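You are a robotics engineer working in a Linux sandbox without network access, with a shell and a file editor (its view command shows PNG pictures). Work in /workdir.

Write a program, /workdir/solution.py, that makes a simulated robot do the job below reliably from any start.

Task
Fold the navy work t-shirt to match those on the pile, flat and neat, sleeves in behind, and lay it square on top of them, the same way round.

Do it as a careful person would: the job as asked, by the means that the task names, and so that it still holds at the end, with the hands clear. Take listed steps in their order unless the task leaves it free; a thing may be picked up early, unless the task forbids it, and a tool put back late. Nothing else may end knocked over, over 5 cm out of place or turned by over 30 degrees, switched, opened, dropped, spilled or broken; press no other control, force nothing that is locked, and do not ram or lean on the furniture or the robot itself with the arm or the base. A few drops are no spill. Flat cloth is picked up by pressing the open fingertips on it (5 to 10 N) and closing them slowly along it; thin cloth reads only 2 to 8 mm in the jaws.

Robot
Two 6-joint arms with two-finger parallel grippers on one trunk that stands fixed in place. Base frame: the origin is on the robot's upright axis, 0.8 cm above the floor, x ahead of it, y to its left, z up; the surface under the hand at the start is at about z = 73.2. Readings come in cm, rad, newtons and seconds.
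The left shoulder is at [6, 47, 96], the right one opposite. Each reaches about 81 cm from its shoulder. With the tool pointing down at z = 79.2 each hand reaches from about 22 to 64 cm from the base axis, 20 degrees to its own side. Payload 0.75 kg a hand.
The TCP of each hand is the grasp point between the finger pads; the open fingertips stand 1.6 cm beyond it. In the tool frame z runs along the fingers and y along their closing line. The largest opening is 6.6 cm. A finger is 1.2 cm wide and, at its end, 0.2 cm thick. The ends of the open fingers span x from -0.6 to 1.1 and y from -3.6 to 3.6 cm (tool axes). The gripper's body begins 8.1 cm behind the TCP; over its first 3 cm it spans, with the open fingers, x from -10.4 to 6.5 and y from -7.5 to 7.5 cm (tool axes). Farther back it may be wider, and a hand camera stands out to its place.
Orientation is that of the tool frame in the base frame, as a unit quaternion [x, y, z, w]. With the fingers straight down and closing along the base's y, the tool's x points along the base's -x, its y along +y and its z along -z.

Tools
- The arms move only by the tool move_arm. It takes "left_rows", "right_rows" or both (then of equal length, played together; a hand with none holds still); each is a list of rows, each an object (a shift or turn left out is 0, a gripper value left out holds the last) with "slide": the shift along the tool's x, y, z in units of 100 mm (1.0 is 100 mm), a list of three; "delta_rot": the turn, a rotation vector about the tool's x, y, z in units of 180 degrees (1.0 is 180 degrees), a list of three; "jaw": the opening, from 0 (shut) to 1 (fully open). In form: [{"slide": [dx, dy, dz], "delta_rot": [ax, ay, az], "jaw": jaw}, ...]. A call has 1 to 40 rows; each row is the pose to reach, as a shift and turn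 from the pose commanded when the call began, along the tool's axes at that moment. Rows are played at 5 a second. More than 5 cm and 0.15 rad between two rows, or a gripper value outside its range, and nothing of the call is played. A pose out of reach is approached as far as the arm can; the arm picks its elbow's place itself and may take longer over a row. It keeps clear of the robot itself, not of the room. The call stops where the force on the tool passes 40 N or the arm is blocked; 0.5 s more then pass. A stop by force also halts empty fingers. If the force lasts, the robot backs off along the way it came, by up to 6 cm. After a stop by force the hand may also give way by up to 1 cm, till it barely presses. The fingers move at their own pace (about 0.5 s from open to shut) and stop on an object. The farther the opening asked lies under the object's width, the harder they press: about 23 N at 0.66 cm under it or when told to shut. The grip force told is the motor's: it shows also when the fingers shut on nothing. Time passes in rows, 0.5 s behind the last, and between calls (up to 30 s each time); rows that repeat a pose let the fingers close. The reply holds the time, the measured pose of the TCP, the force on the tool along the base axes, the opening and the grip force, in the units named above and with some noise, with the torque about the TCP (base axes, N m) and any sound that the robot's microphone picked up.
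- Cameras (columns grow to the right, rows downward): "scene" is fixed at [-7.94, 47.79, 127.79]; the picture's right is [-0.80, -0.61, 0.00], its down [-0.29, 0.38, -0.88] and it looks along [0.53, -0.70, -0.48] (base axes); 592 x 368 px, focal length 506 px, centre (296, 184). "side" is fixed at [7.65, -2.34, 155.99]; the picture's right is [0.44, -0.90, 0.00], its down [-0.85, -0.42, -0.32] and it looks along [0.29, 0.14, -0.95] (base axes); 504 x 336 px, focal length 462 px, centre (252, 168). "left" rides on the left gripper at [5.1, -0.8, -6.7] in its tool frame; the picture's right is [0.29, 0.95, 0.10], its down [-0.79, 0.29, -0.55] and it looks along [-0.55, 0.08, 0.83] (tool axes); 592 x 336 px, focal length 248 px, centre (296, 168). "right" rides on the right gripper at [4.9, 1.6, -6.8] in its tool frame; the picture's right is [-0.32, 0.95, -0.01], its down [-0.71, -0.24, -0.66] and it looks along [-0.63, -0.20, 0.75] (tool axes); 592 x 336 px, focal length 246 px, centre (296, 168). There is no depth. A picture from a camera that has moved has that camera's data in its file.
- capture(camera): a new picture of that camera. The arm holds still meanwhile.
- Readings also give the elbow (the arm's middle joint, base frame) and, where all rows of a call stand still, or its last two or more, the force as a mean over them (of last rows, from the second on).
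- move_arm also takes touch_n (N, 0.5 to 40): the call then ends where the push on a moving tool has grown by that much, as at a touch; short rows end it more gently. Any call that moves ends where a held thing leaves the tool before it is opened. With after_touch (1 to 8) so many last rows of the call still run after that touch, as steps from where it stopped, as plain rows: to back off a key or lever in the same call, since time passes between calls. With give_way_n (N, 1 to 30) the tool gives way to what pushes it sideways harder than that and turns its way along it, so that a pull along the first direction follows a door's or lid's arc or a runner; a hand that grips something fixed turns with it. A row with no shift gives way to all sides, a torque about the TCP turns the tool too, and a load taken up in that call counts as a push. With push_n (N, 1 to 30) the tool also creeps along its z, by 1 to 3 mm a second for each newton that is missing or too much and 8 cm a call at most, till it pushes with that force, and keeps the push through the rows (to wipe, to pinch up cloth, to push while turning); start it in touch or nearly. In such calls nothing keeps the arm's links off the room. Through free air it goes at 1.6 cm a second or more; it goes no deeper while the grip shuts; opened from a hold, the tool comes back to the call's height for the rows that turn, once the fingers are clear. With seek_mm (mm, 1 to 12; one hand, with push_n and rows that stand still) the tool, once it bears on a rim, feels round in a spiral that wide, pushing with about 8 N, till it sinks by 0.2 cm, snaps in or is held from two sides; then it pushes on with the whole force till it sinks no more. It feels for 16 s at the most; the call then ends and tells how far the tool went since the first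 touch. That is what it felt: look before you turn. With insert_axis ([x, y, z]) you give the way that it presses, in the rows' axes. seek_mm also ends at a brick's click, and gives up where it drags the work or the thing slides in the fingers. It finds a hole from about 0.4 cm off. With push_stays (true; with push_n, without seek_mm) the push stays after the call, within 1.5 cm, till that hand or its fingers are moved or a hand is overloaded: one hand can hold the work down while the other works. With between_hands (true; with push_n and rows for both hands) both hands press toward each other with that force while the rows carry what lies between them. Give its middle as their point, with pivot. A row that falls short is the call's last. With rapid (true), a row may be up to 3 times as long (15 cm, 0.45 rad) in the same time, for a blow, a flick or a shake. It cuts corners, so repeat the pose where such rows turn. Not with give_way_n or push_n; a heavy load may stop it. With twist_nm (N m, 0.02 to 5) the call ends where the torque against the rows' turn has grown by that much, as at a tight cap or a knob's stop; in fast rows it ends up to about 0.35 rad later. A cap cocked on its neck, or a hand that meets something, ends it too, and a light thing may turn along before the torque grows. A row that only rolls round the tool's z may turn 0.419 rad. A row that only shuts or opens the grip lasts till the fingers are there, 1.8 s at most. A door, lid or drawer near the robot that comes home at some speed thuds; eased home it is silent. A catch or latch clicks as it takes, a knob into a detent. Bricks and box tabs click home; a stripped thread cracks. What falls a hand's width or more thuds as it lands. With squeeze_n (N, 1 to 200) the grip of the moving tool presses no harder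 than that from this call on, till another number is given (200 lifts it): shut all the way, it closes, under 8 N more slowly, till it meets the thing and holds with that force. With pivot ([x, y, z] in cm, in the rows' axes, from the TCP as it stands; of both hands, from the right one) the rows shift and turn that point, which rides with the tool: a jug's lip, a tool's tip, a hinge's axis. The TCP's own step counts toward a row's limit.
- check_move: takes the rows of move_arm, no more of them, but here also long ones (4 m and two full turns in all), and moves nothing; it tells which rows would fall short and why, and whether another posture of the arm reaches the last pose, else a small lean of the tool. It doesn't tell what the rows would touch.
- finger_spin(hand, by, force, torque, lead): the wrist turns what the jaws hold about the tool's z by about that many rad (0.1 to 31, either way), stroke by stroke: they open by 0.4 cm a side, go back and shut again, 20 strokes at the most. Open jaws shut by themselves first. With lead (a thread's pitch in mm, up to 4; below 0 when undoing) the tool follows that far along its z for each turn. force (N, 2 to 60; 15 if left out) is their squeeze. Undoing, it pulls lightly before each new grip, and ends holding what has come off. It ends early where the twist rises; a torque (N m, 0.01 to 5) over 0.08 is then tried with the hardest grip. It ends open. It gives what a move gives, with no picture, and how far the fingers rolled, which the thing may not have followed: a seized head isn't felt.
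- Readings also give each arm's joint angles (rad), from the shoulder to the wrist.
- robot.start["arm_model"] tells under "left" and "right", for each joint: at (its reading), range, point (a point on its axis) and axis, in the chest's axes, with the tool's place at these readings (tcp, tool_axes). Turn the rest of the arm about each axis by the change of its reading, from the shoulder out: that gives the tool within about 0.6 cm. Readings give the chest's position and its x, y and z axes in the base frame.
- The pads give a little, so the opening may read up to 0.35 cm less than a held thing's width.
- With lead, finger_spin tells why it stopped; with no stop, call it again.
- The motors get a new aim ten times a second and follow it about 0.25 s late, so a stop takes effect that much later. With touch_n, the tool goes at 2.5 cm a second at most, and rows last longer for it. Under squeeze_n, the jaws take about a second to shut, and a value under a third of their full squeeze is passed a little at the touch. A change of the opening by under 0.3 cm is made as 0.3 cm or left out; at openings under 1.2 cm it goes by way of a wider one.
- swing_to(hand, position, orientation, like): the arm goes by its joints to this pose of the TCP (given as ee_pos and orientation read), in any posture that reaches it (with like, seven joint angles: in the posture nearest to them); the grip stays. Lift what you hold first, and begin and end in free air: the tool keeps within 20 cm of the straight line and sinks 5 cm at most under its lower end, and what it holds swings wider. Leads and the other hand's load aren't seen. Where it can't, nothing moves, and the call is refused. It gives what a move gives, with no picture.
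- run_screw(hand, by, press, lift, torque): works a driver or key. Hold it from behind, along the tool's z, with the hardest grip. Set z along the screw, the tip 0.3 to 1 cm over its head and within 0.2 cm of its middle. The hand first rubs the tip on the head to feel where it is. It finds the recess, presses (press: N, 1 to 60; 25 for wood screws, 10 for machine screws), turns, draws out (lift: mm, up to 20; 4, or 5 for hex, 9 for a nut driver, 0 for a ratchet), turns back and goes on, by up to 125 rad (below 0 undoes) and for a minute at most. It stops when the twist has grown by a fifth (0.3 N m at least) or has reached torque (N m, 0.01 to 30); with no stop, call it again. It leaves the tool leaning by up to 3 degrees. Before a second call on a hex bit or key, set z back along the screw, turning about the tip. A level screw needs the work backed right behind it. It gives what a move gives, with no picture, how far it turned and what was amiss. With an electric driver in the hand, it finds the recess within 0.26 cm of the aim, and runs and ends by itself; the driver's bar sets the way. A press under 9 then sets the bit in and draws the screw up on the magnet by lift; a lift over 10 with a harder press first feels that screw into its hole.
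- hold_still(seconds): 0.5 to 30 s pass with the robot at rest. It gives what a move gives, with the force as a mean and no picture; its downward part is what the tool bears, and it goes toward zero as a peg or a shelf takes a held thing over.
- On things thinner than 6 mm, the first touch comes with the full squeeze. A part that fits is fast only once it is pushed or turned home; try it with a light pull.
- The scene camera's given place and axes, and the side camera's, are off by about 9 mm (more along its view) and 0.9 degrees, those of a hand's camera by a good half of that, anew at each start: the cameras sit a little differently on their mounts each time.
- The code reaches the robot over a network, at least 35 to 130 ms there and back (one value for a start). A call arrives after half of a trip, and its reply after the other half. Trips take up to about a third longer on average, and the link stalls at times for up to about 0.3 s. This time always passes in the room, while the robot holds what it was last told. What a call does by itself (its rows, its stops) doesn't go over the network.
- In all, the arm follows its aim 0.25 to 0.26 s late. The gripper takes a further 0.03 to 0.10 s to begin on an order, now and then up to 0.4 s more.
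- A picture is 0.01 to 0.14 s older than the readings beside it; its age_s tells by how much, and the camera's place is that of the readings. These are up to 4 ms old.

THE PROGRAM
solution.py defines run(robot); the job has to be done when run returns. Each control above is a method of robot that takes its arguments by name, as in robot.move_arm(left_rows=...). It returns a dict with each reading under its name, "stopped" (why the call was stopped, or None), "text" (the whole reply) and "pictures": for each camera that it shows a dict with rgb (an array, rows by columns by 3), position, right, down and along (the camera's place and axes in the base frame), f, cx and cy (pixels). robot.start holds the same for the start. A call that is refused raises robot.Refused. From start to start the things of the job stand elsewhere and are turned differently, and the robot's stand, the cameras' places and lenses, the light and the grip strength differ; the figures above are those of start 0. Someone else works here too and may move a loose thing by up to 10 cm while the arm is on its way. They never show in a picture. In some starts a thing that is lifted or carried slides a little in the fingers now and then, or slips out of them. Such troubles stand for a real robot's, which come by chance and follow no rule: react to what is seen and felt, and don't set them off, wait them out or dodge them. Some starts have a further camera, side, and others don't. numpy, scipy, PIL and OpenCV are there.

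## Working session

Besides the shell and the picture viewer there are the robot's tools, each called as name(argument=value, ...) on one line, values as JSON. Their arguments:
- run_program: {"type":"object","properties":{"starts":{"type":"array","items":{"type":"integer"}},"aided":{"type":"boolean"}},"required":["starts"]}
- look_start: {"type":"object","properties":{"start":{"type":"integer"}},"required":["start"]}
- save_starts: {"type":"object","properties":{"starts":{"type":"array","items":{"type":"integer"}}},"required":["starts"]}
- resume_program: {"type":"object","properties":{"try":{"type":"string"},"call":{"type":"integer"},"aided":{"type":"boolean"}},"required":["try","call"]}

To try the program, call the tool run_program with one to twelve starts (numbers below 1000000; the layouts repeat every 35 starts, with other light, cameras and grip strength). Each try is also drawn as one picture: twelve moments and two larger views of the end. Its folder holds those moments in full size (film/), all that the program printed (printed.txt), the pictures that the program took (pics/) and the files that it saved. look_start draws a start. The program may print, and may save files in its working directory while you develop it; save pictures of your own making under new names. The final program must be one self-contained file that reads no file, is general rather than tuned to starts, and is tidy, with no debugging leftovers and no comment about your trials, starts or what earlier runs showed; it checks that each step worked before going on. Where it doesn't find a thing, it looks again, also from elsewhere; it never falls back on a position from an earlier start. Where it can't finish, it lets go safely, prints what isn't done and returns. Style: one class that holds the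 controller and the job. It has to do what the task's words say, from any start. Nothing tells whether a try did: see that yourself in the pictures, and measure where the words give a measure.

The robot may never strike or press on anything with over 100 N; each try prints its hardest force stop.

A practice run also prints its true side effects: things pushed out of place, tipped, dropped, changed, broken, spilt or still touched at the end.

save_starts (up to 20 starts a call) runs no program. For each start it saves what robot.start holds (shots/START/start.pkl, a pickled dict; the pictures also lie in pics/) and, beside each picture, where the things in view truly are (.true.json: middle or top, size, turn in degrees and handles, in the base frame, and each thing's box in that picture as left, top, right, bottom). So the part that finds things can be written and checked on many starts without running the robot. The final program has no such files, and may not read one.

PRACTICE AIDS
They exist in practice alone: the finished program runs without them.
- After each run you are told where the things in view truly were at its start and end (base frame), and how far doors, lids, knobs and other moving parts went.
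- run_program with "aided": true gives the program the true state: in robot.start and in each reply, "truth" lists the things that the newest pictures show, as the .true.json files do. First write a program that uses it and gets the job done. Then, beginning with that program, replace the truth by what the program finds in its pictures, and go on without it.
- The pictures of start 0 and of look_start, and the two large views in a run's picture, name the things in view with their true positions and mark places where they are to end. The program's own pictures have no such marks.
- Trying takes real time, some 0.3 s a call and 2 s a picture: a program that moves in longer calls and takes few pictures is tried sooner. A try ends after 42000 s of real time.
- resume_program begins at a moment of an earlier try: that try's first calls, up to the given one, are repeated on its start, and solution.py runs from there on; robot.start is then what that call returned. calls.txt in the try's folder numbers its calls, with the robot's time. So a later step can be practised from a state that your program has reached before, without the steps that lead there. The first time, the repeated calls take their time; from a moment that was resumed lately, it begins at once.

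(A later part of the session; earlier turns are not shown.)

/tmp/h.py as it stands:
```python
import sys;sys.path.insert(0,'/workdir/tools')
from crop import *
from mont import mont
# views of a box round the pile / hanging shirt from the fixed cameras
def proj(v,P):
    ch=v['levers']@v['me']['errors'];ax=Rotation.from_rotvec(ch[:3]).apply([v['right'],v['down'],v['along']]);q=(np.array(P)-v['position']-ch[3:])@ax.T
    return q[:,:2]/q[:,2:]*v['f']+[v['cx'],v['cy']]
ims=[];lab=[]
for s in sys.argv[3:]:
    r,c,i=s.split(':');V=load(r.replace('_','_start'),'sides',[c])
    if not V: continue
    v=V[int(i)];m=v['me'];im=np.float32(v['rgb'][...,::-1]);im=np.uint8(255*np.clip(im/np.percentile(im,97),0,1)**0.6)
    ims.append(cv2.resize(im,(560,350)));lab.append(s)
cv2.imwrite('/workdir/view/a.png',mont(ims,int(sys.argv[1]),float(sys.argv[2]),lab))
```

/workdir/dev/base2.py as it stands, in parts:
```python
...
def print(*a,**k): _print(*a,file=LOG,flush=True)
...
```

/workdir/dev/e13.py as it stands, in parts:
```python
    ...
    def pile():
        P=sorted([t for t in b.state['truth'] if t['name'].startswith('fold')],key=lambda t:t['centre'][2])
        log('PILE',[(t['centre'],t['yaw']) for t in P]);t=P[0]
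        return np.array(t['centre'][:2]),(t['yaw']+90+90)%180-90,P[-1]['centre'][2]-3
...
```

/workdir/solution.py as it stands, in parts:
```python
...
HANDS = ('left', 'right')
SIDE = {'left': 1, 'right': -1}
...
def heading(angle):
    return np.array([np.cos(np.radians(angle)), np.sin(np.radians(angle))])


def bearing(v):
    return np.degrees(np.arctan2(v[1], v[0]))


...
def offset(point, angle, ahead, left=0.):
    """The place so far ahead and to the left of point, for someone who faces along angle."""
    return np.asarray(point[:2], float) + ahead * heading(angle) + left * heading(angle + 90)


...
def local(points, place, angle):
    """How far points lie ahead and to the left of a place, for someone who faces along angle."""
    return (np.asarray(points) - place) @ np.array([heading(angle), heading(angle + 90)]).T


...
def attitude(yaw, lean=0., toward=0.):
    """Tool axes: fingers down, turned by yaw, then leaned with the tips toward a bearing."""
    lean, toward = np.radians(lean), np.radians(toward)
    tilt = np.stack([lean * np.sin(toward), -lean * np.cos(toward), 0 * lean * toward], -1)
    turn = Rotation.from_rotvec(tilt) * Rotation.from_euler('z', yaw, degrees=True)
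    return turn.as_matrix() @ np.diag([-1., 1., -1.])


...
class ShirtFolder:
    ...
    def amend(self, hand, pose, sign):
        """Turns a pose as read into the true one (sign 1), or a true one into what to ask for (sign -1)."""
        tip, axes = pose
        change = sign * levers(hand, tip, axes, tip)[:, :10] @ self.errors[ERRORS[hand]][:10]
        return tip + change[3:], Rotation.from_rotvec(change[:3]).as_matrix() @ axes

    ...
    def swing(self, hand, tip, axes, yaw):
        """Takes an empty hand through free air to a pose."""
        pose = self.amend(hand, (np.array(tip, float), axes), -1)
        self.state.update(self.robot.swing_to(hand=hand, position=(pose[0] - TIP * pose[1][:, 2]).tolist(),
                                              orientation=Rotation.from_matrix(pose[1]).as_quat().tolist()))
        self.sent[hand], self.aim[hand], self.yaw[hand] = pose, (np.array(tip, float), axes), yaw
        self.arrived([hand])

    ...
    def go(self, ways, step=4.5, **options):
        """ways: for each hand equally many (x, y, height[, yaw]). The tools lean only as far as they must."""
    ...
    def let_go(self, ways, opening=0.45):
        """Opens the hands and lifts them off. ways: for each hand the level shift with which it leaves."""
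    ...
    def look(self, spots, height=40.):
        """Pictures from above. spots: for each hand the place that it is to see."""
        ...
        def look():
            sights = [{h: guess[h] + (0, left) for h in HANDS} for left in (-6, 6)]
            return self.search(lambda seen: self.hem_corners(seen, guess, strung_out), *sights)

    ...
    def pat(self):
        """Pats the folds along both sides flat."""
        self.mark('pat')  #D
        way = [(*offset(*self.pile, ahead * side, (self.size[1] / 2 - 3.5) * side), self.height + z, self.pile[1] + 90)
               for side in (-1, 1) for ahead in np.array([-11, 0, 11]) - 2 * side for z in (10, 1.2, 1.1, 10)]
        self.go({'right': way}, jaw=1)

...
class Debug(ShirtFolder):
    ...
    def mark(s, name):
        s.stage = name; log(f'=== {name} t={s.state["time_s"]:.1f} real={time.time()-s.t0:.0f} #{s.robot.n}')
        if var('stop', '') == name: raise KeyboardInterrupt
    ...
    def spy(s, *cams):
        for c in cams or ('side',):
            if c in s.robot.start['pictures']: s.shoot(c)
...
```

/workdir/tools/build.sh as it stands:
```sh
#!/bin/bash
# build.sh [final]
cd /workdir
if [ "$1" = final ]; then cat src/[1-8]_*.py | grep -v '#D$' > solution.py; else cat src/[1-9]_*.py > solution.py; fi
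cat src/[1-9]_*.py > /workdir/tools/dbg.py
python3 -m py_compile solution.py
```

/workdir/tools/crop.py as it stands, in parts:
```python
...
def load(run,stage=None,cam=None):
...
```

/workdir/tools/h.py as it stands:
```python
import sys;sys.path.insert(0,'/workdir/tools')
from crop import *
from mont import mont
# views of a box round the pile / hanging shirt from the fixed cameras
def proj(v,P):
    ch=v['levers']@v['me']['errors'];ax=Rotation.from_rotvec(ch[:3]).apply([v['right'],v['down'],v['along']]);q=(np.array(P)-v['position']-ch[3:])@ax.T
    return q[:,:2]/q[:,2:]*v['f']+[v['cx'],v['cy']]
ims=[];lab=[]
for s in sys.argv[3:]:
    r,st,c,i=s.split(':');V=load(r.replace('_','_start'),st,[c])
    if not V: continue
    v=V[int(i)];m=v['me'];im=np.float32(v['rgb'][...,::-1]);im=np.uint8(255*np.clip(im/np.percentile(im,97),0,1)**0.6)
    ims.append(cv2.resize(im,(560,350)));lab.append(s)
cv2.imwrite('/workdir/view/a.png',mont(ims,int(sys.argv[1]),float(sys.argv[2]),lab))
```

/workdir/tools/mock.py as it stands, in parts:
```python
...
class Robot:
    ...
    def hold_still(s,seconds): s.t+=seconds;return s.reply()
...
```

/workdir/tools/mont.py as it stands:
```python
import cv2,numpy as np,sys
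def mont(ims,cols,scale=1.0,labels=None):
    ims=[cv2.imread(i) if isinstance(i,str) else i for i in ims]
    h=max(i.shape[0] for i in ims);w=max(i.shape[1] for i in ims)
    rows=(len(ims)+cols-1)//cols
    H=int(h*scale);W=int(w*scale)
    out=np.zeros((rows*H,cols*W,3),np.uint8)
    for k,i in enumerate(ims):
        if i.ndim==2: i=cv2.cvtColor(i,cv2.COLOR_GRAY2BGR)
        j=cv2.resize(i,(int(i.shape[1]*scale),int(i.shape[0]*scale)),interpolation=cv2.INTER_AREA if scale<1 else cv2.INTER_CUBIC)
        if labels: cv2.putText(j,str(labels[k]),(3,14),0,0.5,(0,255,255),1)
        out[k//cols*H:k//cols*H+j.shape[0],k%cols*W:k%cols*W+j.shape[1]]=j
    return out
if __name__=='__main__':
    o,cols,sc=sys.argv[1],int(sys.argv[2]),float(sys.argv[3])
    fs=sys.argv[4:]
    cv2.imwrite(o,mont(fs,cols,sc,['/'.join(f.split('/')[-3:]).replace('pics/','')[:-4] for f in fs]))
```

View /workdir/view/a.png

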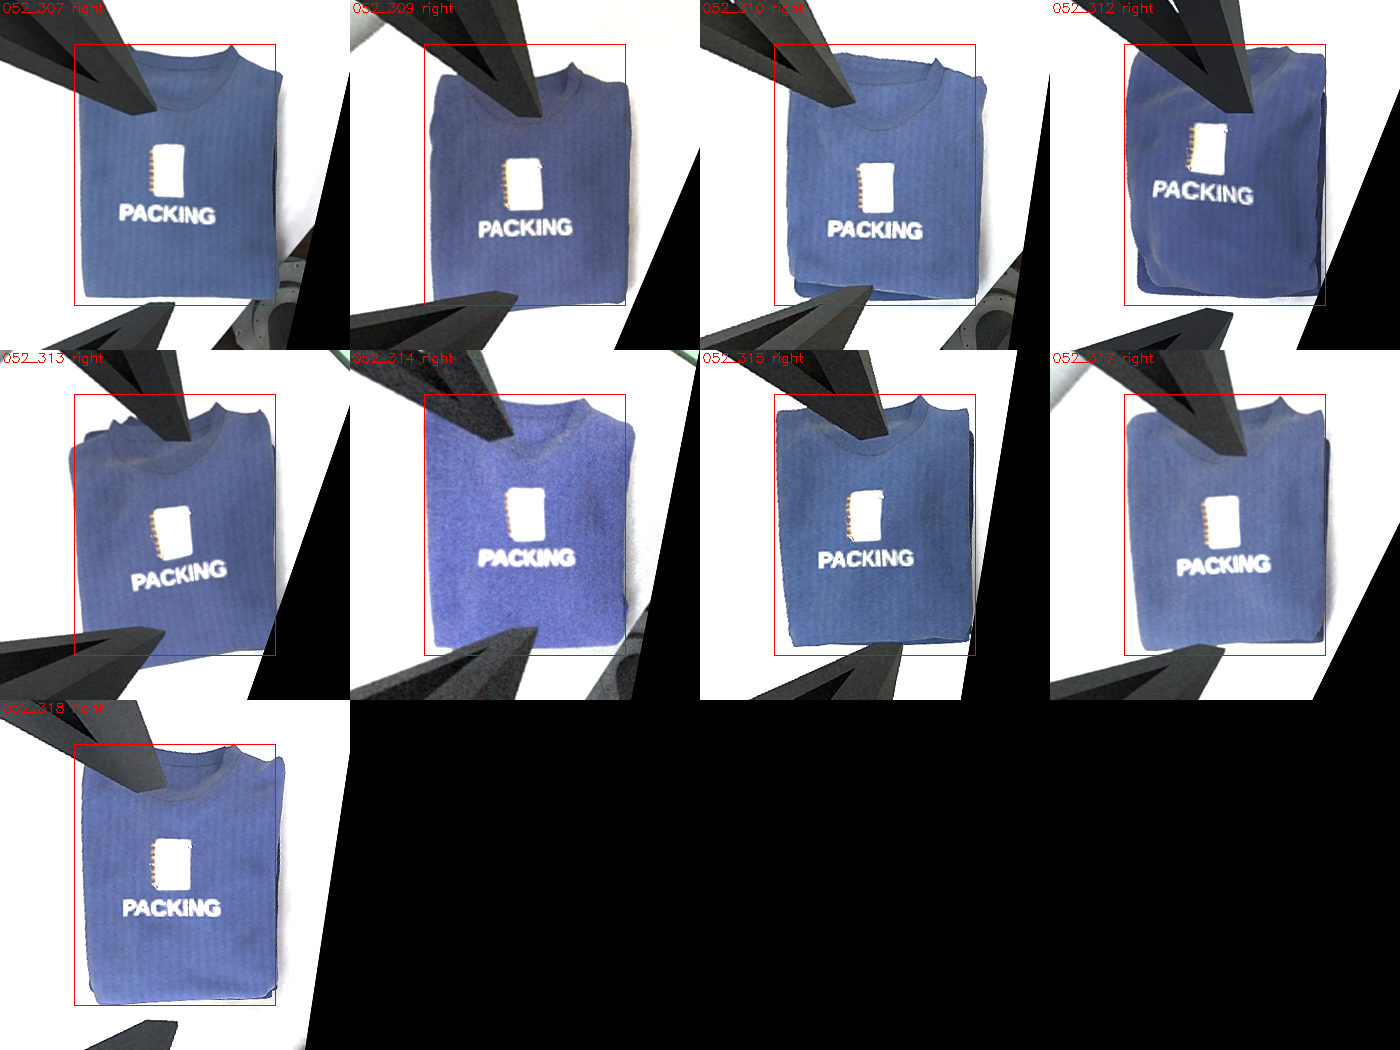

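View /workdir/view/b.png

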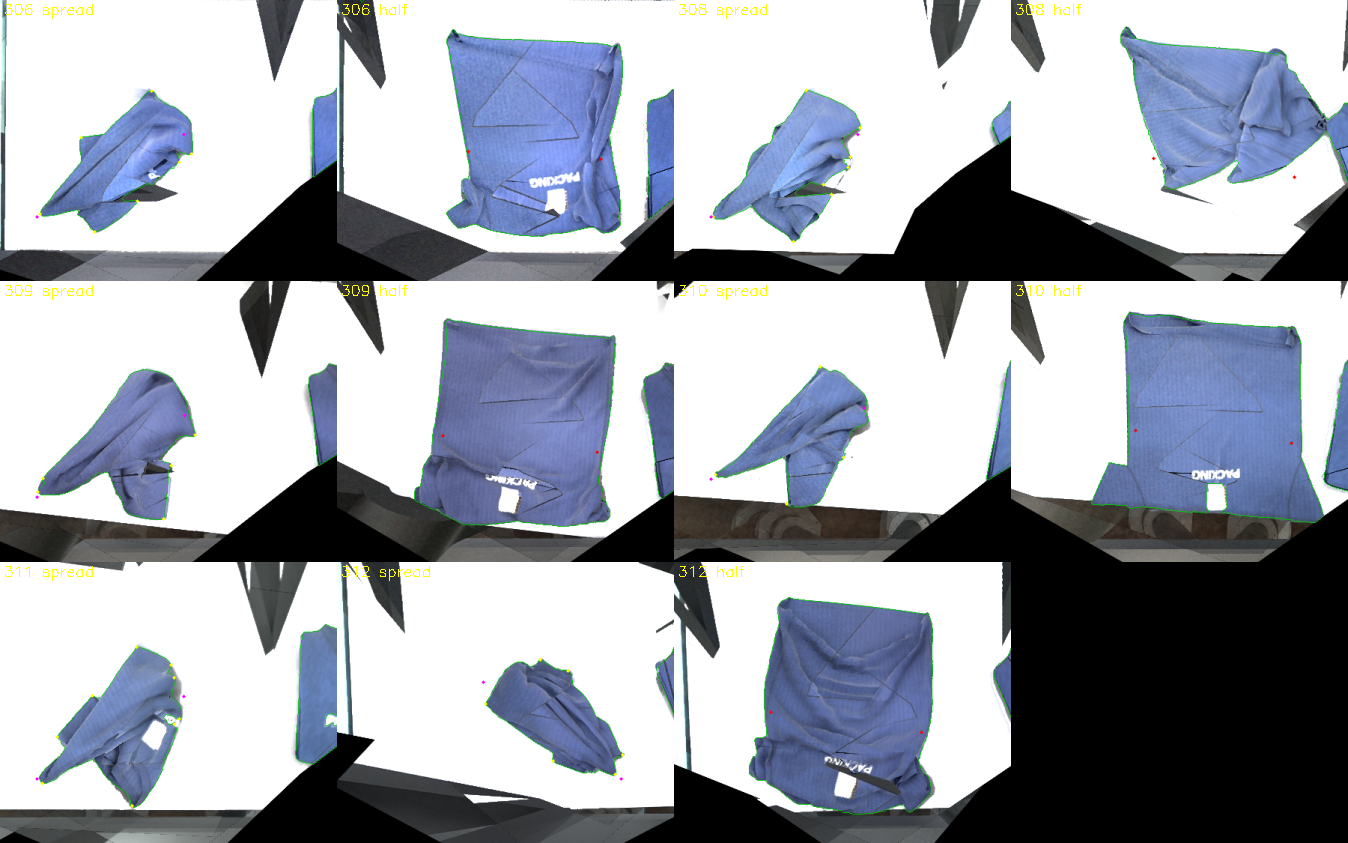

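```bash
cd /workdir; cat >> tools/reg.py <<'EOF'
if os.environ.get('P'):
    ks=os.environ['P'].split(',')
    print(ks)
    for d in sorted(D,key=lambda d:d[3]['angle']): print(d[0],d[1],'ang %.1f botL %.1f botR %.1f |'%(d[3]['angle'],d[3]['botL'],d[3]['botR']),*['%.1f'%d[2][k] for k in ks],'out %.1f'%((d[2]['px']-48)*.82+(d[2]['py']+22)*.57))
EOF
T=1 P=px,py,pa,rz,ry,taut,hemRx,slRx,hemRy,slRy,neckx,Lx python3 tools/reg.py 049 052 | tail -22; grep -h '^waist fit' runs/04[2-9]*/log.txt runs/052*/log.txt | cut -d' ' -f3 | sort | uniq -c | tr '\n' ' '; grep '^waist fit' runs/052_start3{06,08,09,10,12}/log.txt
```

```text
['px', 'py', 'pa', 'rz', 'ry', 'taut', 'hemRx', 'slRx', 'hemRy', 'slRy', 'neckx', 'Lx']
049 298 ang -9.4 botL -16.1 botR -16.6 | 46.0 -22.6 -54.5 1.3 0.4 1.7 29.6 27.0 -2.9 2.5 33.6 -15.2 out -2.0
049 293 ang -7.9 botL -16.8 botR -17.1 | 44.8 -22.8 -53.2 1.2 -0.2 1.8 28.6 24.3 -2.9 3.3 33.0 -15.5 out -3.1
049 297 ang -6.1 botL -15.9 botR -16.7 | 44.4 -21.9 -53.8 1.1 0.4 2.8 31.1 25.7 -2.8 4.3 35.9 -17.0 out -2.9
049 295 ang -5.4 botL -17.7 botR -17.3 | 46.1 -21.7 -51.3 1.6 0.3 1.1 28.4 22.8 -0.8 3.8 33.4 -15.4 out -1.3
052 312 ang -5.1 botL -15.7 botR nan | 48.5 -22.0 -43.8 0.6 1.0 2.7 21.9 26.8 -8.7 2.0 34.2 -15.3 out 0.4
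052 307 ang -4.6 botL -16.9 botR -17.2 | 44.6 -22.3 -53.1 1.6 -0.4 1.0 29.9 24.5 -1.2 3.1 32.8 -15.9 out -3.0
052 309 ang -4.3 botL -19.4 botR -17.1 | 49.7 -23.4 -46.5 1.7 0.2 1.0 26.8 19.1 -1.6 6.3 31.8 -14.9 out 0.6
049 303 ang -3.9 botL -16.7 botR -17.1 | 44.9 -22.4 -51.3 1.5 0.5 1.6 29.5 23.8 0.7 3.3 33.2 -15.8 out -2.7
052 318 ang -2.3 botL -18.2 botR -17.2 | 47.0 -20.2 -52.5 1.2 0.6 1.5 28.1 24.8 0.9 4.5 34.8 -16.8 out 0.2
049 305 ang -2.2 botL -18.4 botR -17.1 | 47.9 -24.2 -51.6 1.6 0.3 1.0 26.3 23.9 -0.8 3.0 32.8 -15.5 out -1.3
049 300 ang -0.6 botL -18.8 botR -18.1 | 46.8 -22.1 -57.4 1.5 0.4 1.6 24.9 23.3 -2.1 3.9 33.2 -16.3 out -1.1
052 314 ang -0.3 botL -17.5 botR -16.7 | 44.8 -21.1 -54.8 1.0 -0.3 1.6 28.7 22.7 -2.6 4.1 32.9 -16.7 out -2.1
052 310 ang -0.2 botL -16.0 botR -16.7 | 44.9 -21.9 -54.1 1.0 0.4 2.0 36.1 20.7 -0.6 3.0 32.3 -15.3 out -2.5
052 317 ang 0.2 botL -18.1 botR -17.1 | 49.2 -21.5 -45.5 0.9 0.3 1.6 28.0 20.8 -2.1 0.7 31.8 -15.2 out 1.3
049 302 ang 0.5 botL -16.9 botR -16.9 | 44.5 -21.5 -52.3 1.5 0.2 1.3 28.1 21.6 -2.5 3.5 33.0 -14.8 out -2.6
052 315 ang 0.7 botL -16.7 botR -17.3 | 47.1 -20.2 -50.4 1.1 0.3 1.7 29.2 23.7 -0.9 3.0 31.9 -15.5 out 0.3
049 281 ang 1.0 botL -18.0 botR -17.5 | 49.5 -20.8 -42.8 1.1 0.6 1.8 27.3 22.7 -1.5 3.4 32.1 -15.4 out 1.9
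049 301 ang 1.4 botL -16.9 botR -16.9 | 45.4 -22.9 -55.9 1.6 0.6 1.7 28.3 24.5 -2.1 2.3 34.2 -15.4 out -2.7
049 289 ang 2.1 botL -18.2 botR -16.7 | 49.2 -22.0 -46.5 1.5 0.3 1.5 26.4 19.3 -1.5 3.5 31.1 -14.4 out 1.0
049 296 ang 5.8 botL -17.2 botR -17.4 | 46.8 -20.6 -47.6 1.1 0.1 1.4 27.5 23.4 -1.7 4.0 32.7 -15.3 out -0.2
052 313 ang 6.9 botL -20.4 botR -17.5 | 49.4 -20.4 -41.8 1.0 0.6 1.2 25.3 18.3 -0.1 2.6 31.7 -15.4 out 2.0
      1 1.60       1 1.83       1 1.88       1 1.90      10 1.99      67 2.00 runs/052_start306/log.txt:waist fit 1.83 [ 2.7  -2.85]
runs/052_start308/log.txt:waist fit 1.60 [ 0.8  -5.45]
runs/052_start309/log.txt:waist fit 2.00 [ 0.45 -1.45]
runs/052_start310/log.txt:waist fit 1.99 [ 1.3  -3.85]
runs/052_start312/log.txt:waist fit 1.88 [1.15 1.25]
```

```bash
cd /workdir && python3 tools/h.py 3 0.85 052_313:sides:left:-1 052_313:sides:right:-1 052_313:sides:scene:0 049_298:sides:left:-1 049_298:sides:right:-1 049_298:sides:scene:0 052_317:sides:left:-1 052_317:sides:right:-1 052_317:sides:scene:0
```

```text
(no output)
```

View /workdir/view/a.png

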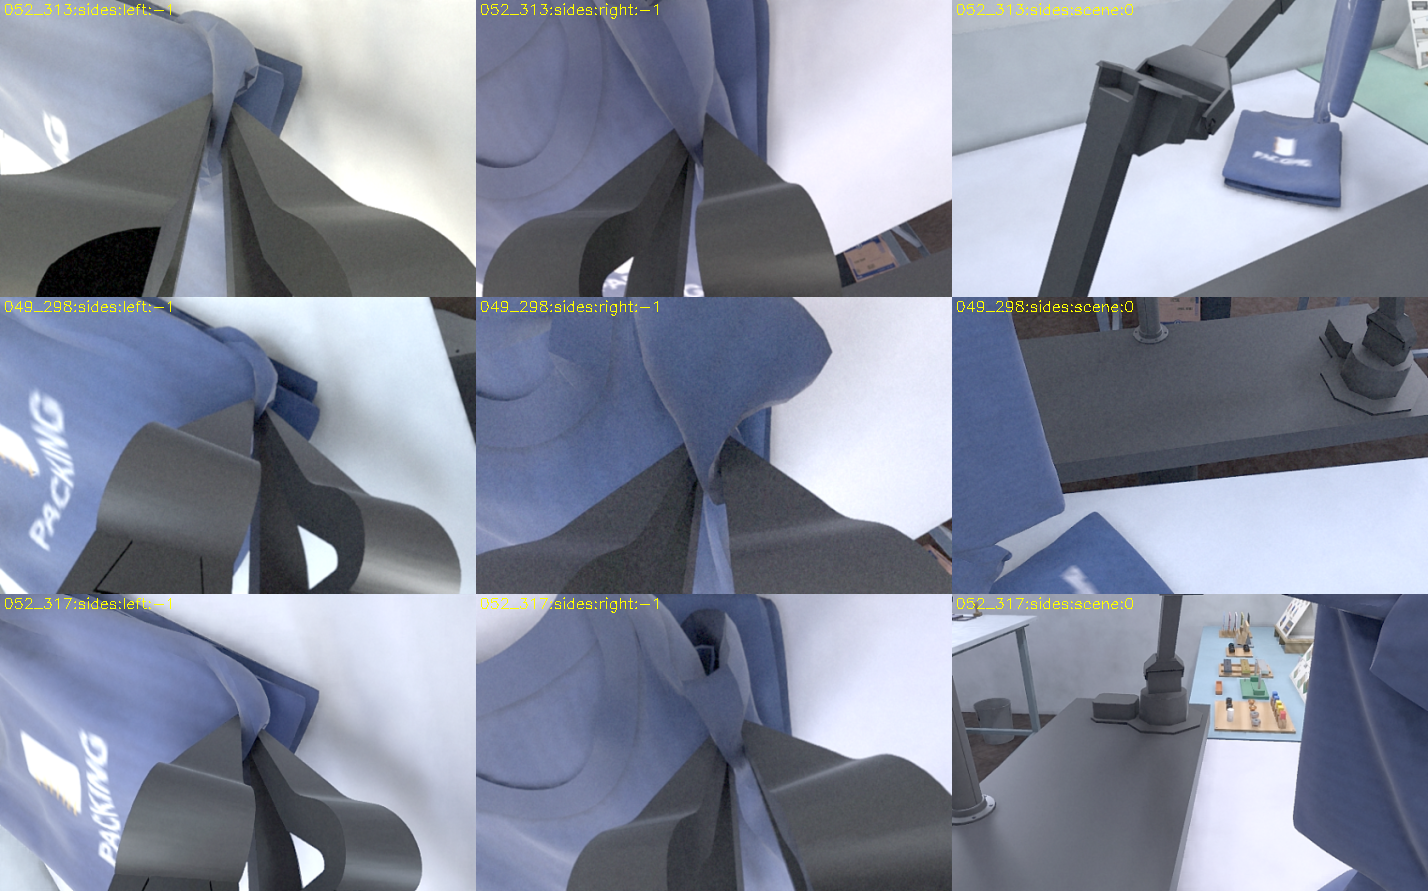

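```bash
cd /workdir && grep -n '^=== pat\|^=== check' runs/052_start313/log.txt; cat > tools/res_tail.py <<'EOF'

def resumed(robot, run, n):
    import glob
    job = Debug(robot)
    f = [f for f in sorted(glob.glob(f'/workdir/runs/{run}/v/*.pkl')) if int(f.split('/')[-1][:3]) <= n][-1]
    me = pickle.load(open(f, 'rb'))['me']
    for k in ('errors', 'table', 'edge', 'size', 'print', 'height', 'home', 'pile'): setattr(job, k, me[k])
    job.aim = {h: job.amend(h, job.sent[h], 1) for h in HANDS}; job.yaw = {'left': 0., 'right': 30.}
    return job

def tell(job):
    job.mark('check'); job.look({'right': offset(*job.pile, -2)}, 44)
    t, p = job.robot.things['navy'], job.robot.things['fold']; P = p['centre'][:2], p['yaw'] + 90
    c = local(np.array(t['corners'])[:, :2], *P); c = c[np.argsort(bearing(c.T) % 360)]
    print(*np.round(c, 1).ravel(), 'neck', *local(t['neck'][:2], *P).round(1), 'hem', *local(np.array(t['own_corners'])[:2, :2], *P).round(1).ravel(), 'top %.1f' % (t['top_z'] - p['centre'][2]), 'pile', *P[0], P[1])
EOF
tools/build.sh; cat tools/res_tail.py >> solution.py; cat >> solution.py <<'EOF'

def run(robot):
    J = resumed(robot, '052_start313', 147)
    tell(J)
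    for z in (2.0, 1.5, 1.1):
        J.go({'right': [(*offset(*J.pile, a, J.size[1] / 2 - 3), J.height + h, J.pile[1] + 90) for a, h in ((6, 10), (6, z + .1), (6, z))]}, jaw=1)
        J.go({'right': [(*offset(*J.pile, a, J.size[1] / 2 - 3), J.height + h, J.pile[1] + 90) for a, h in ((9, z),)]}, step=1)
        J.go({'right': [(*offset(*J.pile, 9, J.size[1] / 2 - 3), J.height + 10)]})
        tell(J)
EOF
```

```text
141:=== pat t=192.4 real=1893 #141
144:=== check t=204.9 real=2041 #143
```

resume_program(try="052_start313", call=141, aided=true)

```text
start 313: the program ran to its end; ended at 217 s after 17 calls; force stops 0; side effects: work pile was pushed out of place; picture: runs/053_start313/film.png
truly, at the start (base frame, cm): navy work t-shirt middle [38.8, 17.9, 75.2], its own corners (two of the hem, then the upper outer ends) [[24.2, 4.7, 73.6], [25.4, 34.3, 73.9], [48.3, 40.2, 73.9], [39.0, -1.2, 75.9]], the middle of its top edge [52.3, 20.0, 74.3], 32% lying open; folded work t-shirt middle [48.7, -32.6, 76.4], turned -79.0 degrees; folded work t-shirt middle [49.2, -32.4, 74.4], turned -82.0 degrees
truly, at the end (base frame, cm): navy work t-shirt middle [47.4, -19.1, 78.5], its own corners (two of the hem, then the upper outer ends) [[57.9, -23.1, 77.5], [56.9, -30.3, 77.6], [57.3, -23.2, 78.9], [46.9, -25.8, 77.5]], the middle of its top edge [61.5, -30.4, 77.5], 29% lying open; folded work t-shirt middle [49.9, -20.7, 76.4], turned -133.0 degrees; folded work t-shirt middle [48.9, -21.1, 74.4], turned -134.0 degrees
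11.5 15.1 -21.4 11.2 -16.9 -14.3 15.8 -12.4 neck 15.1 0.8 hem 7.5 3.7 11.7 -2.2 top 4.9 pile 49.9 -20.7 -43.0
11.5 15.1 -21.4 11.2 -17.0 -14.2 15.8 -12.4 neck 15.1 0.8 hem 7.5 3.7 11.7 -2.2 top 4.9 pile 49.9 -20.7 -43.0
11.5 15.1 -21.3 11.3 -17.0 -14.2 15.8 -12.4 neck 15.1 0.8 hem 7.5 3.7 11.7 -2.2 top 4.9 pile 49.9 -20.7 -43.0
11.5 15.1 -21.3 11.3 -17.0 -14.2 15.8 -12.4 neck 15.1 0.8 hem 7.5 3.7 11.7 -2.2 top 4.9 pile 49.9 -20.7 -43.0
```

```bash
cd /workdir && cut -c1-120 runs/053_start313/log.txt; python3 tools/pk.py 4 053_313:check:right:{0,1,2,3}
```

```text
=== check t=192.4 real=0 #0
[ 1 t=194.2 #1] | r [ 38.7 -25.2 36.3] e=[-0. -0. 0.3] ln=5 F=[-2 0 -1] w=6.59/0
[ 8 t=197.1 #3] | r [ 61.9 -16. 7.3] e=[0.8 0.3 1.8] ln=12 F=[1 1 0] w=6.59/0
[ 28 t=198.5 #4] | r [ 63.8 -18.1 6.9] e=[0.5 0.2 1.4] ln=14 F=[-10 -4 0] w=6.59/0
[ 42 t=199.5 #5] | r [ 63.6 -18.2 13.1] e=[ 0.3 0.1 -0.4] ln=18 F=[ 1 1 -1] w=6.59/0
=== check t=199.5 real=42 #5
[ 46 t=201.9 #6] | r [ 39. -25.1 36.1] e=[0.3 0. 0.1] ln=5 F=[ 3 0 -1] w=6.59/0
[ 54 t=204.8 #8] | r [ 61.7 -16. 6.8] e=[0.7 0.3 1.8] ln=12 F=[-1 -1 1] w=6.59/0
[ 75 t=206.2 #9] | r [ 63.9 -18. 6.1] e=[0.6 0.3 1.1] ln=14 F=[4 3 1] w=6.59/0
[ 90 t=207.2 #10] | r [ 63.6 -18.1 13.2] e=[ 0.3 0.2 -0.3] ln=18 F=[ 5 3 -1] w=6.59/0
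=== check t=207.2 real=90 #10
[ 94 t=209.5 #11] | r [ 38.9 -25.2 36.3] e=[ 0.2 -0. 0.3] ln=5 F=[2 2 1] w=6.59/0
[ 103 t=212.5 #13] | r [ 61.8 -15.9 6.4] e=[0.7 0.4 1.8] ln=12 F=[0 0 2] w=6.59/0
[ 124 t=213.9 #14] | r [ 63.9 -17.8 6.1] e=[0.6 0.5 1.5] ln=14 F=[1 1 1] w=6.59/0
[ 138 t=214.9 #15] | r [ 63.9 -18.2 13.5] e=[ 0.6 0.1 -0. ] ln=18 F=[8 4 0] w=6.59/0
=== check t=214.9 real=138 #15
[ 143 t=217.3 #16] | r [ 39. -25.2 36.2] e=[ 0.3 -0. 0.2] ln=5 F=[ 1 0 -1] w=6.59/0
```

View /workdir/view/a.png

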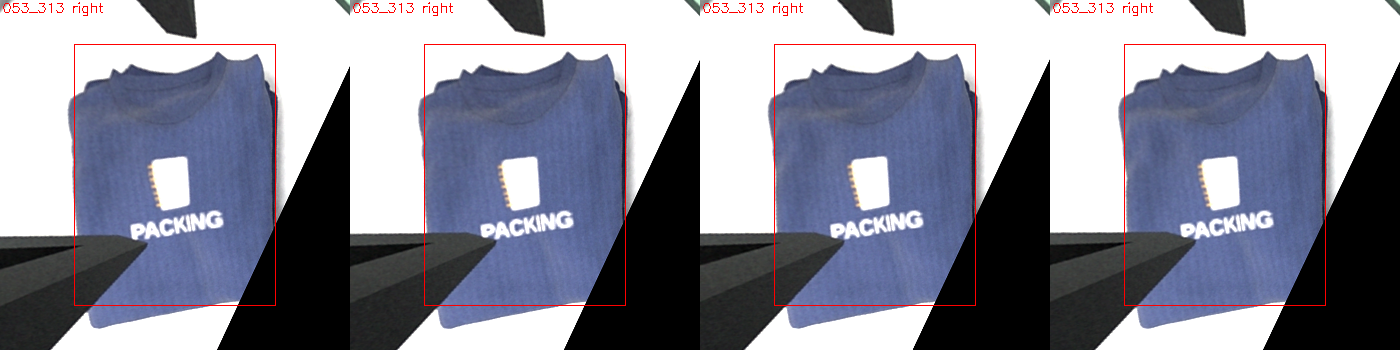

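```bash
cd /workdir && python3 - <<'EOF'
s=open('tools/res_tail.py').read()
s=s.replace("    return job\n","    for h in HANDS: job.swing(h, (34, 30 * SIDE[h], job.table + 30), attitude(0.), 0.)\n    return job\n")
open('tools/res_tail.py','w').write(s)
EOF
tools/build.sh; cat tools/res_tail.py >> solution.py; cat >> solution.py <<'EOF'

def run(robot):
    J = resumed(robot, '052_start313', 147)
    for z in (1.8, 1.3, 0.9, 0.5):
        J.go({'right': [(*offset(*J.pile, a, J.size[1] / 2 - 3), J.height + h, J.pile[1] + 90) for a, h in ((6, 10), (6, z + .1), (6, z))]}, jaw=1)
        J.go({'right': [(*offset(*J.pile, a, J.size[1] / 2 - 3), J.height + h, J.pile[1] + 90) for a, h in ((9, z),)]}, step=1)
        J.go({'right': [(*offset(*J.pile, 9, J.size[1] / 2 - 3), J.height + 10)]})
        tell(J)
EOF
```

```text
(no output)
```

resume_program(try="052_start313", call=141, aided=true)

```text
start 313: the program ran to its end; ended at 227 s after 22 calls; force stops 0; side effects: work pile was pushed out of place; picture: runs/054_start313/film.png
truly, at the start (base frame, cm): navy work t-shirt middle [38.8, 17.9, 75.2], its own corners (two of the hem, then the upper outer ends) [[24.2, 4.7, 73.6], [25.4, 34.3, 73.9], [48.3, 40.2, 73.9], [39.0, -1.2, 75.9]], the middle of its top edge [52.3, 20.0, 74.3], 32% lying open; folded work t-shirt middle [48.7, -32.6, 76.4], turned -79.0 degrees; folded work t-shirt middle [49.2, -32.4, 74.4], turned -82.0 degrees
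truly, at the end (base frame, cm): navy work t-shirt middle [49.9, -18.2, 78.5], its own corners (two of the hem, then the upper outer ends) [[59.2, -23.0, 77.5], [58.4, -30.0, 77.5], [59.5, -22.7, 78.5], [48.3, -25.0, 77.5]], the middle of its top edge [63.8, -30.0, 77.5], 29% lying open; folded work t-shirt middle [51.3, -20.3, 76.4], turned -136.0 degrees; folded work t-shirt middle [50.1, -20.7, 74.4], turned -136.0 degrees
11.6 15.2 -21.2 11.6 -17.0 -13.9 15.8 -12.4 neck 15.1 1.0 hem 7.5 3.7 11.8 -2.3 top 4.9 pile 49.9 -20.7 -43.0
11.7 15.4 -20.8 12.0 -16.8 -13.7 15.9 -12.0 neck 15.2 1.4 hem 7.5 3.8 11.8 -2.0 top 5.0 pile 50.2 -20.6 -44.0
12.6 15.0 -20.5 12.4 -16.6 -13.4 16.1 -12.6 neck 15.5 1.8 hem 7.4 3.7 12.0 -1.9 top 5.1 pile 50.8 -20.4 -45.0
12.6 15.2 -20.3 12.8 -16.0 -13.4 16.1 -12.5 neck 15.7 2.3 hem 7.4 3.8 11.9 -1.6 top 5.1 pile 51.3 -20.3 -46.0
```

```bash
cd /workdir; tools/build.sh; cat tools/res_tail.py >> solution.py; cat >> solution.py <<'EOF'

def run(robot):
    J = resumed(robot, '052_start313', 147)
    def at(a, z): return (*offset(*J.pile, a, 12.8), J.height + z, J.pile[1] + 90)
    a = 10.0
    J.go({'right': [at(a, 10), at(a, 2), at(a, 0.7)]}, jaw=0.7); J.spy('right')
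    J.go({'right': [at(a, 0.7)]}, jaw=0, squeeze_n=18); J.spy('right')
    J.go({'right': [at(a, 2.5), at(a + 3, 2.5), at(a + 3, 1.7)]}, step=1); J.spy('right')
    J.let_go({'right': heading(J.pile[1])})
    tell(J)
    J.pat()
    tell(J)
EOF
```

```text
(no output)
```

resume_program(try="052_start313", call=141, aided=true)

```text
start 313: the program ran to its end; ended at 224 s after 12 calls; force stops 0; side effects: work pile was pushed out of place; picture: runs/055_start313/film.png
truly, at the start (base frame, cm): navy work t-shirt middle [38.8, 17.9, 75.2], its own corners (two of the hem, then the upper outer ends) [[24.2, 4.7, 73.6], [25.4, 34.3, 73.9], [48.3, 40.2, 73.9], [39.0, -1.2, 75.9]], the middle of its top edge [52.3, 20.0, 74.3], 32% lying open; folded work t-shirt middle [48.7, -32.6, 76.4], turned -79.0 degrees; folded work t-shirt middle [49.2, -32.4, 74.4], turned -82.0 degrees
truly, at the end (base frame, cm): navy work t-shirt middle [48.1, -19.1, 78.4], its own corners (two of the hem, then the upper outer ends) [[58.1, -23.4, 77.5], [57.0, -30.4, 77.6], [57.6, -23.4, 79.0], [46.9, -25.7, 77.5]], the middle of its top edge [62.2, -30.2, 77.5], 30% lying open; folded work t-shirt middle [50.0, -20.7, 76.4], turned -133.0 degrees; folded work t-shirt middle [48.9, -21.1, 74.4], turned -134.0 degrees
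12.0 14.9 -19.8 13.3 -17.0 -13.3 16.1 -12.9 neck 15.3 1.4 hem 7.8 3.5 11.7 -2.2 top 4.8 pile 50.0 -20.7 -43.0
12.0 15.0 -19.8 13.4 -16.8 -13.4 16.0 -13.8 neck 15.4 1.4 hem 7.8 3.5 11.7 -2.3 top 4.5 pile 50.0 -20.7 -43.0
```

```bash
cd /workdir && cut -c1-120 runs/055_start313/log.txt | head -8; python3 tools/pk.py 4 053_313:check:right:0 055_313:check:right:{0,1}
```

```text
[ 1 t=193.3 #1] | l [33.6 30.2 29.3] e=[-0.4 0.2 -0.7] ln=0 F=[-2 1 -1] w=3.0/0
[ 2 t=194.7 #2] | r [ 34.2 -30.1 29.2] e=[ 0.2 -0.1 -0.8] ln=0 F=[4 2 1] w=3.0/0
[ 21 t=198.1 #3] | r [ 65.3 -17.3 5.2] e=[-0. 0.2 1. ] ln=20 F=[-9 -4 16] w=4.62/0
[ 96 t=201.0 #4] | r [ 65.5 -16.7 5. ] e=[0.2 0.8 0.8] ln=20 F=[ 0 1 11] w=0.22/17
[ 162 t=203.0 #5] | r [ 66.6 -17.7 4.9] e=[-0.9 1.9 -0.3] ln=24 F=[-1 3 8] w=0.22/16
[ 234 t=206.3 #6] | r [ 67.7 -20.3 10.2] e=[-0.6 -0.1 -3. ] ln=28 F=[11 4 0] w=2.92/0
=== check t=206.3 real=234 #6
[ 236 t=208.9 #7] | r [ 39. -25.2 34.4] e=[ 0.3 -0.1 -1.6] ln=5 F=[ 1 0 -2] w=6.59/0
```

View /workdir/view/a.png

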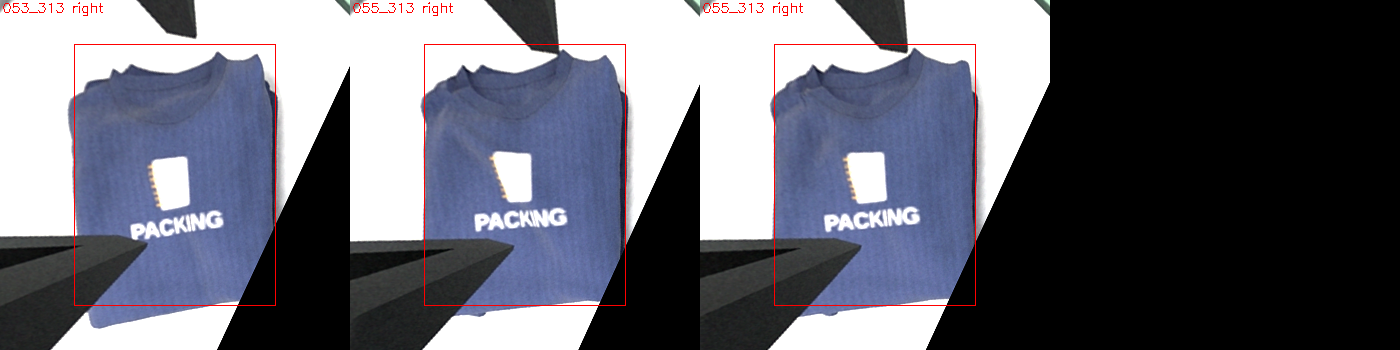

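```bash
cd /workdir; awk '/^PINCH sides 0 \{.left/,/=== pat/' runs/052_start313/log.txt | cut -c1-190 | head -5; tools/build.sh; cat tools/res_tail.py >> solution.py; cat >> solution.py <<'EOF'

def run(robot):
    def show(r):
        for t in r.get('truth') or []:
            if t['name'][:4] == 'navy':
                o = np.array(r['left_ee_pos']) if 'left_ee_pos' in r else np.array(robot.start['left_ee_pos'])
                P = np.array(t['own_corners'] + [t['neck']])[[0, 3, 4]]
                print(r.get('time_s'), np.c_[local(P[:, :2], o[:2], -41.8), P[:, 2] - o[2]].round(1).ravel())
    show(robot.start)
    for k in range(9):
        show(robot.hold_still(seconds=0.5))
EOF
```

```text
PINCH sides 0 {'left': (0.41, 26.6)}
[ 1622 t=176.5 #130] | l [ 32. -16.7 56.1] e=[ 2.4 0. -2.5] ln=90 F=[ 3 3 -4] w=0.41/27 | r [ 52. -33.8 57.1] e=[ 0.1 2.1 -1.4] ln=50 F=[-3 4 -1] w=0.52/27
[ 1634 t=177.3 #131] | l [ 32. -16.7 56.1] e=[ 2.4 0. -2.5] ln=90 F=[ 3 3 -5] w=0.41/27 | r [ 52. -33.8 57.1] e=[ 0.1 2.1 -1.4] ln=50 F=[-3 5 -1] w=0.52/27
truth centre=[42.4,-26.3,115.2] corners=[[56.4,-39.2,112.6],[32.0,-14.1,97.2],[28.3,-22.4,122.1],[56.1,-41.1,128.1]] top_z=133.9 own_corners=[[50.8,-33.6,96.7],[53.1,-36.3,121.7],[47.7,-34.4
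[ 1782 t=184.4 #134] | l [ 33.4 -13.4 7.7] e=[ 0.5 0.8 -1.3] ln=22 F=[-1 6 0] w=0.41/26 | r [ 53. -31.7 7.3] e=[-0.9 0.6 -1.7] ln=0 F=[ 4 4 -2] w=0.48/27
```

resume_program(try="052_start313", call=131, aided=true)

```text
start 313: the program ran to its end; ended at 187 s after 9 calls; force stops 0; side effects: work pile was pushed out of place; work tee is still touched; picture: runs/056_start313/film.png
truly, at the start (base frame, cm): navy work t-shirt middle [38.8, 17.9, 75.2], its own corners (two of the hem, then the upper outer ends) [[24.2, 4.7, 73.6], [25.4, 34.3, 73.9], [48.3, 40.2, 73.9], [39.0, -1.2, 75.9]], the middle of its top edge [52.3, 20.0, 74.3], 32% lying open; folded work t-shirt middle [48.7, -32.6, 76.4], turned -79.0 degrees; folded work t-shirt middle [49.2, -32.4, 74.4], turned -82.0 degrees
truly, at the end (base frame, cm): navy work t-shirt middle [42.4, -26.3, 115.2], its own corners (two of the hem, then the upper outer ends) [[50.9, -33.6, 96.7], [53.1, -36.3, 121.7], [47.8, -34.4, 112.4], [47.4, -27.1, 85.7]], the middle of its top edge [54.9, -38.8, 120.5], 8% lying open
177.3 [ 27.5  -0.6 -34.6  20.5   2.4 -45.7  33.9  -1.9 -10.8]
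178.3 [ 27.5  -0.6 -34.6  20.5   2.1 -45.7  33.9  -1.9 -10.8]
179.4 [ 27.5  -0.6 -34.6  20.6   1.9 -45.7  34.   -1.8 -10.8]
180.5 [ 27.5  -0.6 -34.6  20.6   1.9 -45.7  34.   -1.8 -10.8]
181.6 [ 27.5  -0.6 -34.6  20.6   1.9 -45.7  34.   -1.8 -10.8]
182.6 [ 27.5  -0.6 -34.6  20.6   1.9 -45.7  34.   -1.8 -10.8]
183.7 [ 27.5  -0.6 -34.6  20.6   1.9 -45.7  34.   -1.8 -10.8]
184.8 [ 27.5  -0.6 -34.6  20.6   1.9 -45.7  34.   -1.8 -10.8]
185.9 [ 27.5  -0.6 -34.6  20.6   1.9 -45.7  34.   -1.8 -10.8]
186.9 [ 27.5  -0.6 -34.6  20.6   1.9 -45.6  34.   -1.8 -10.8]
```

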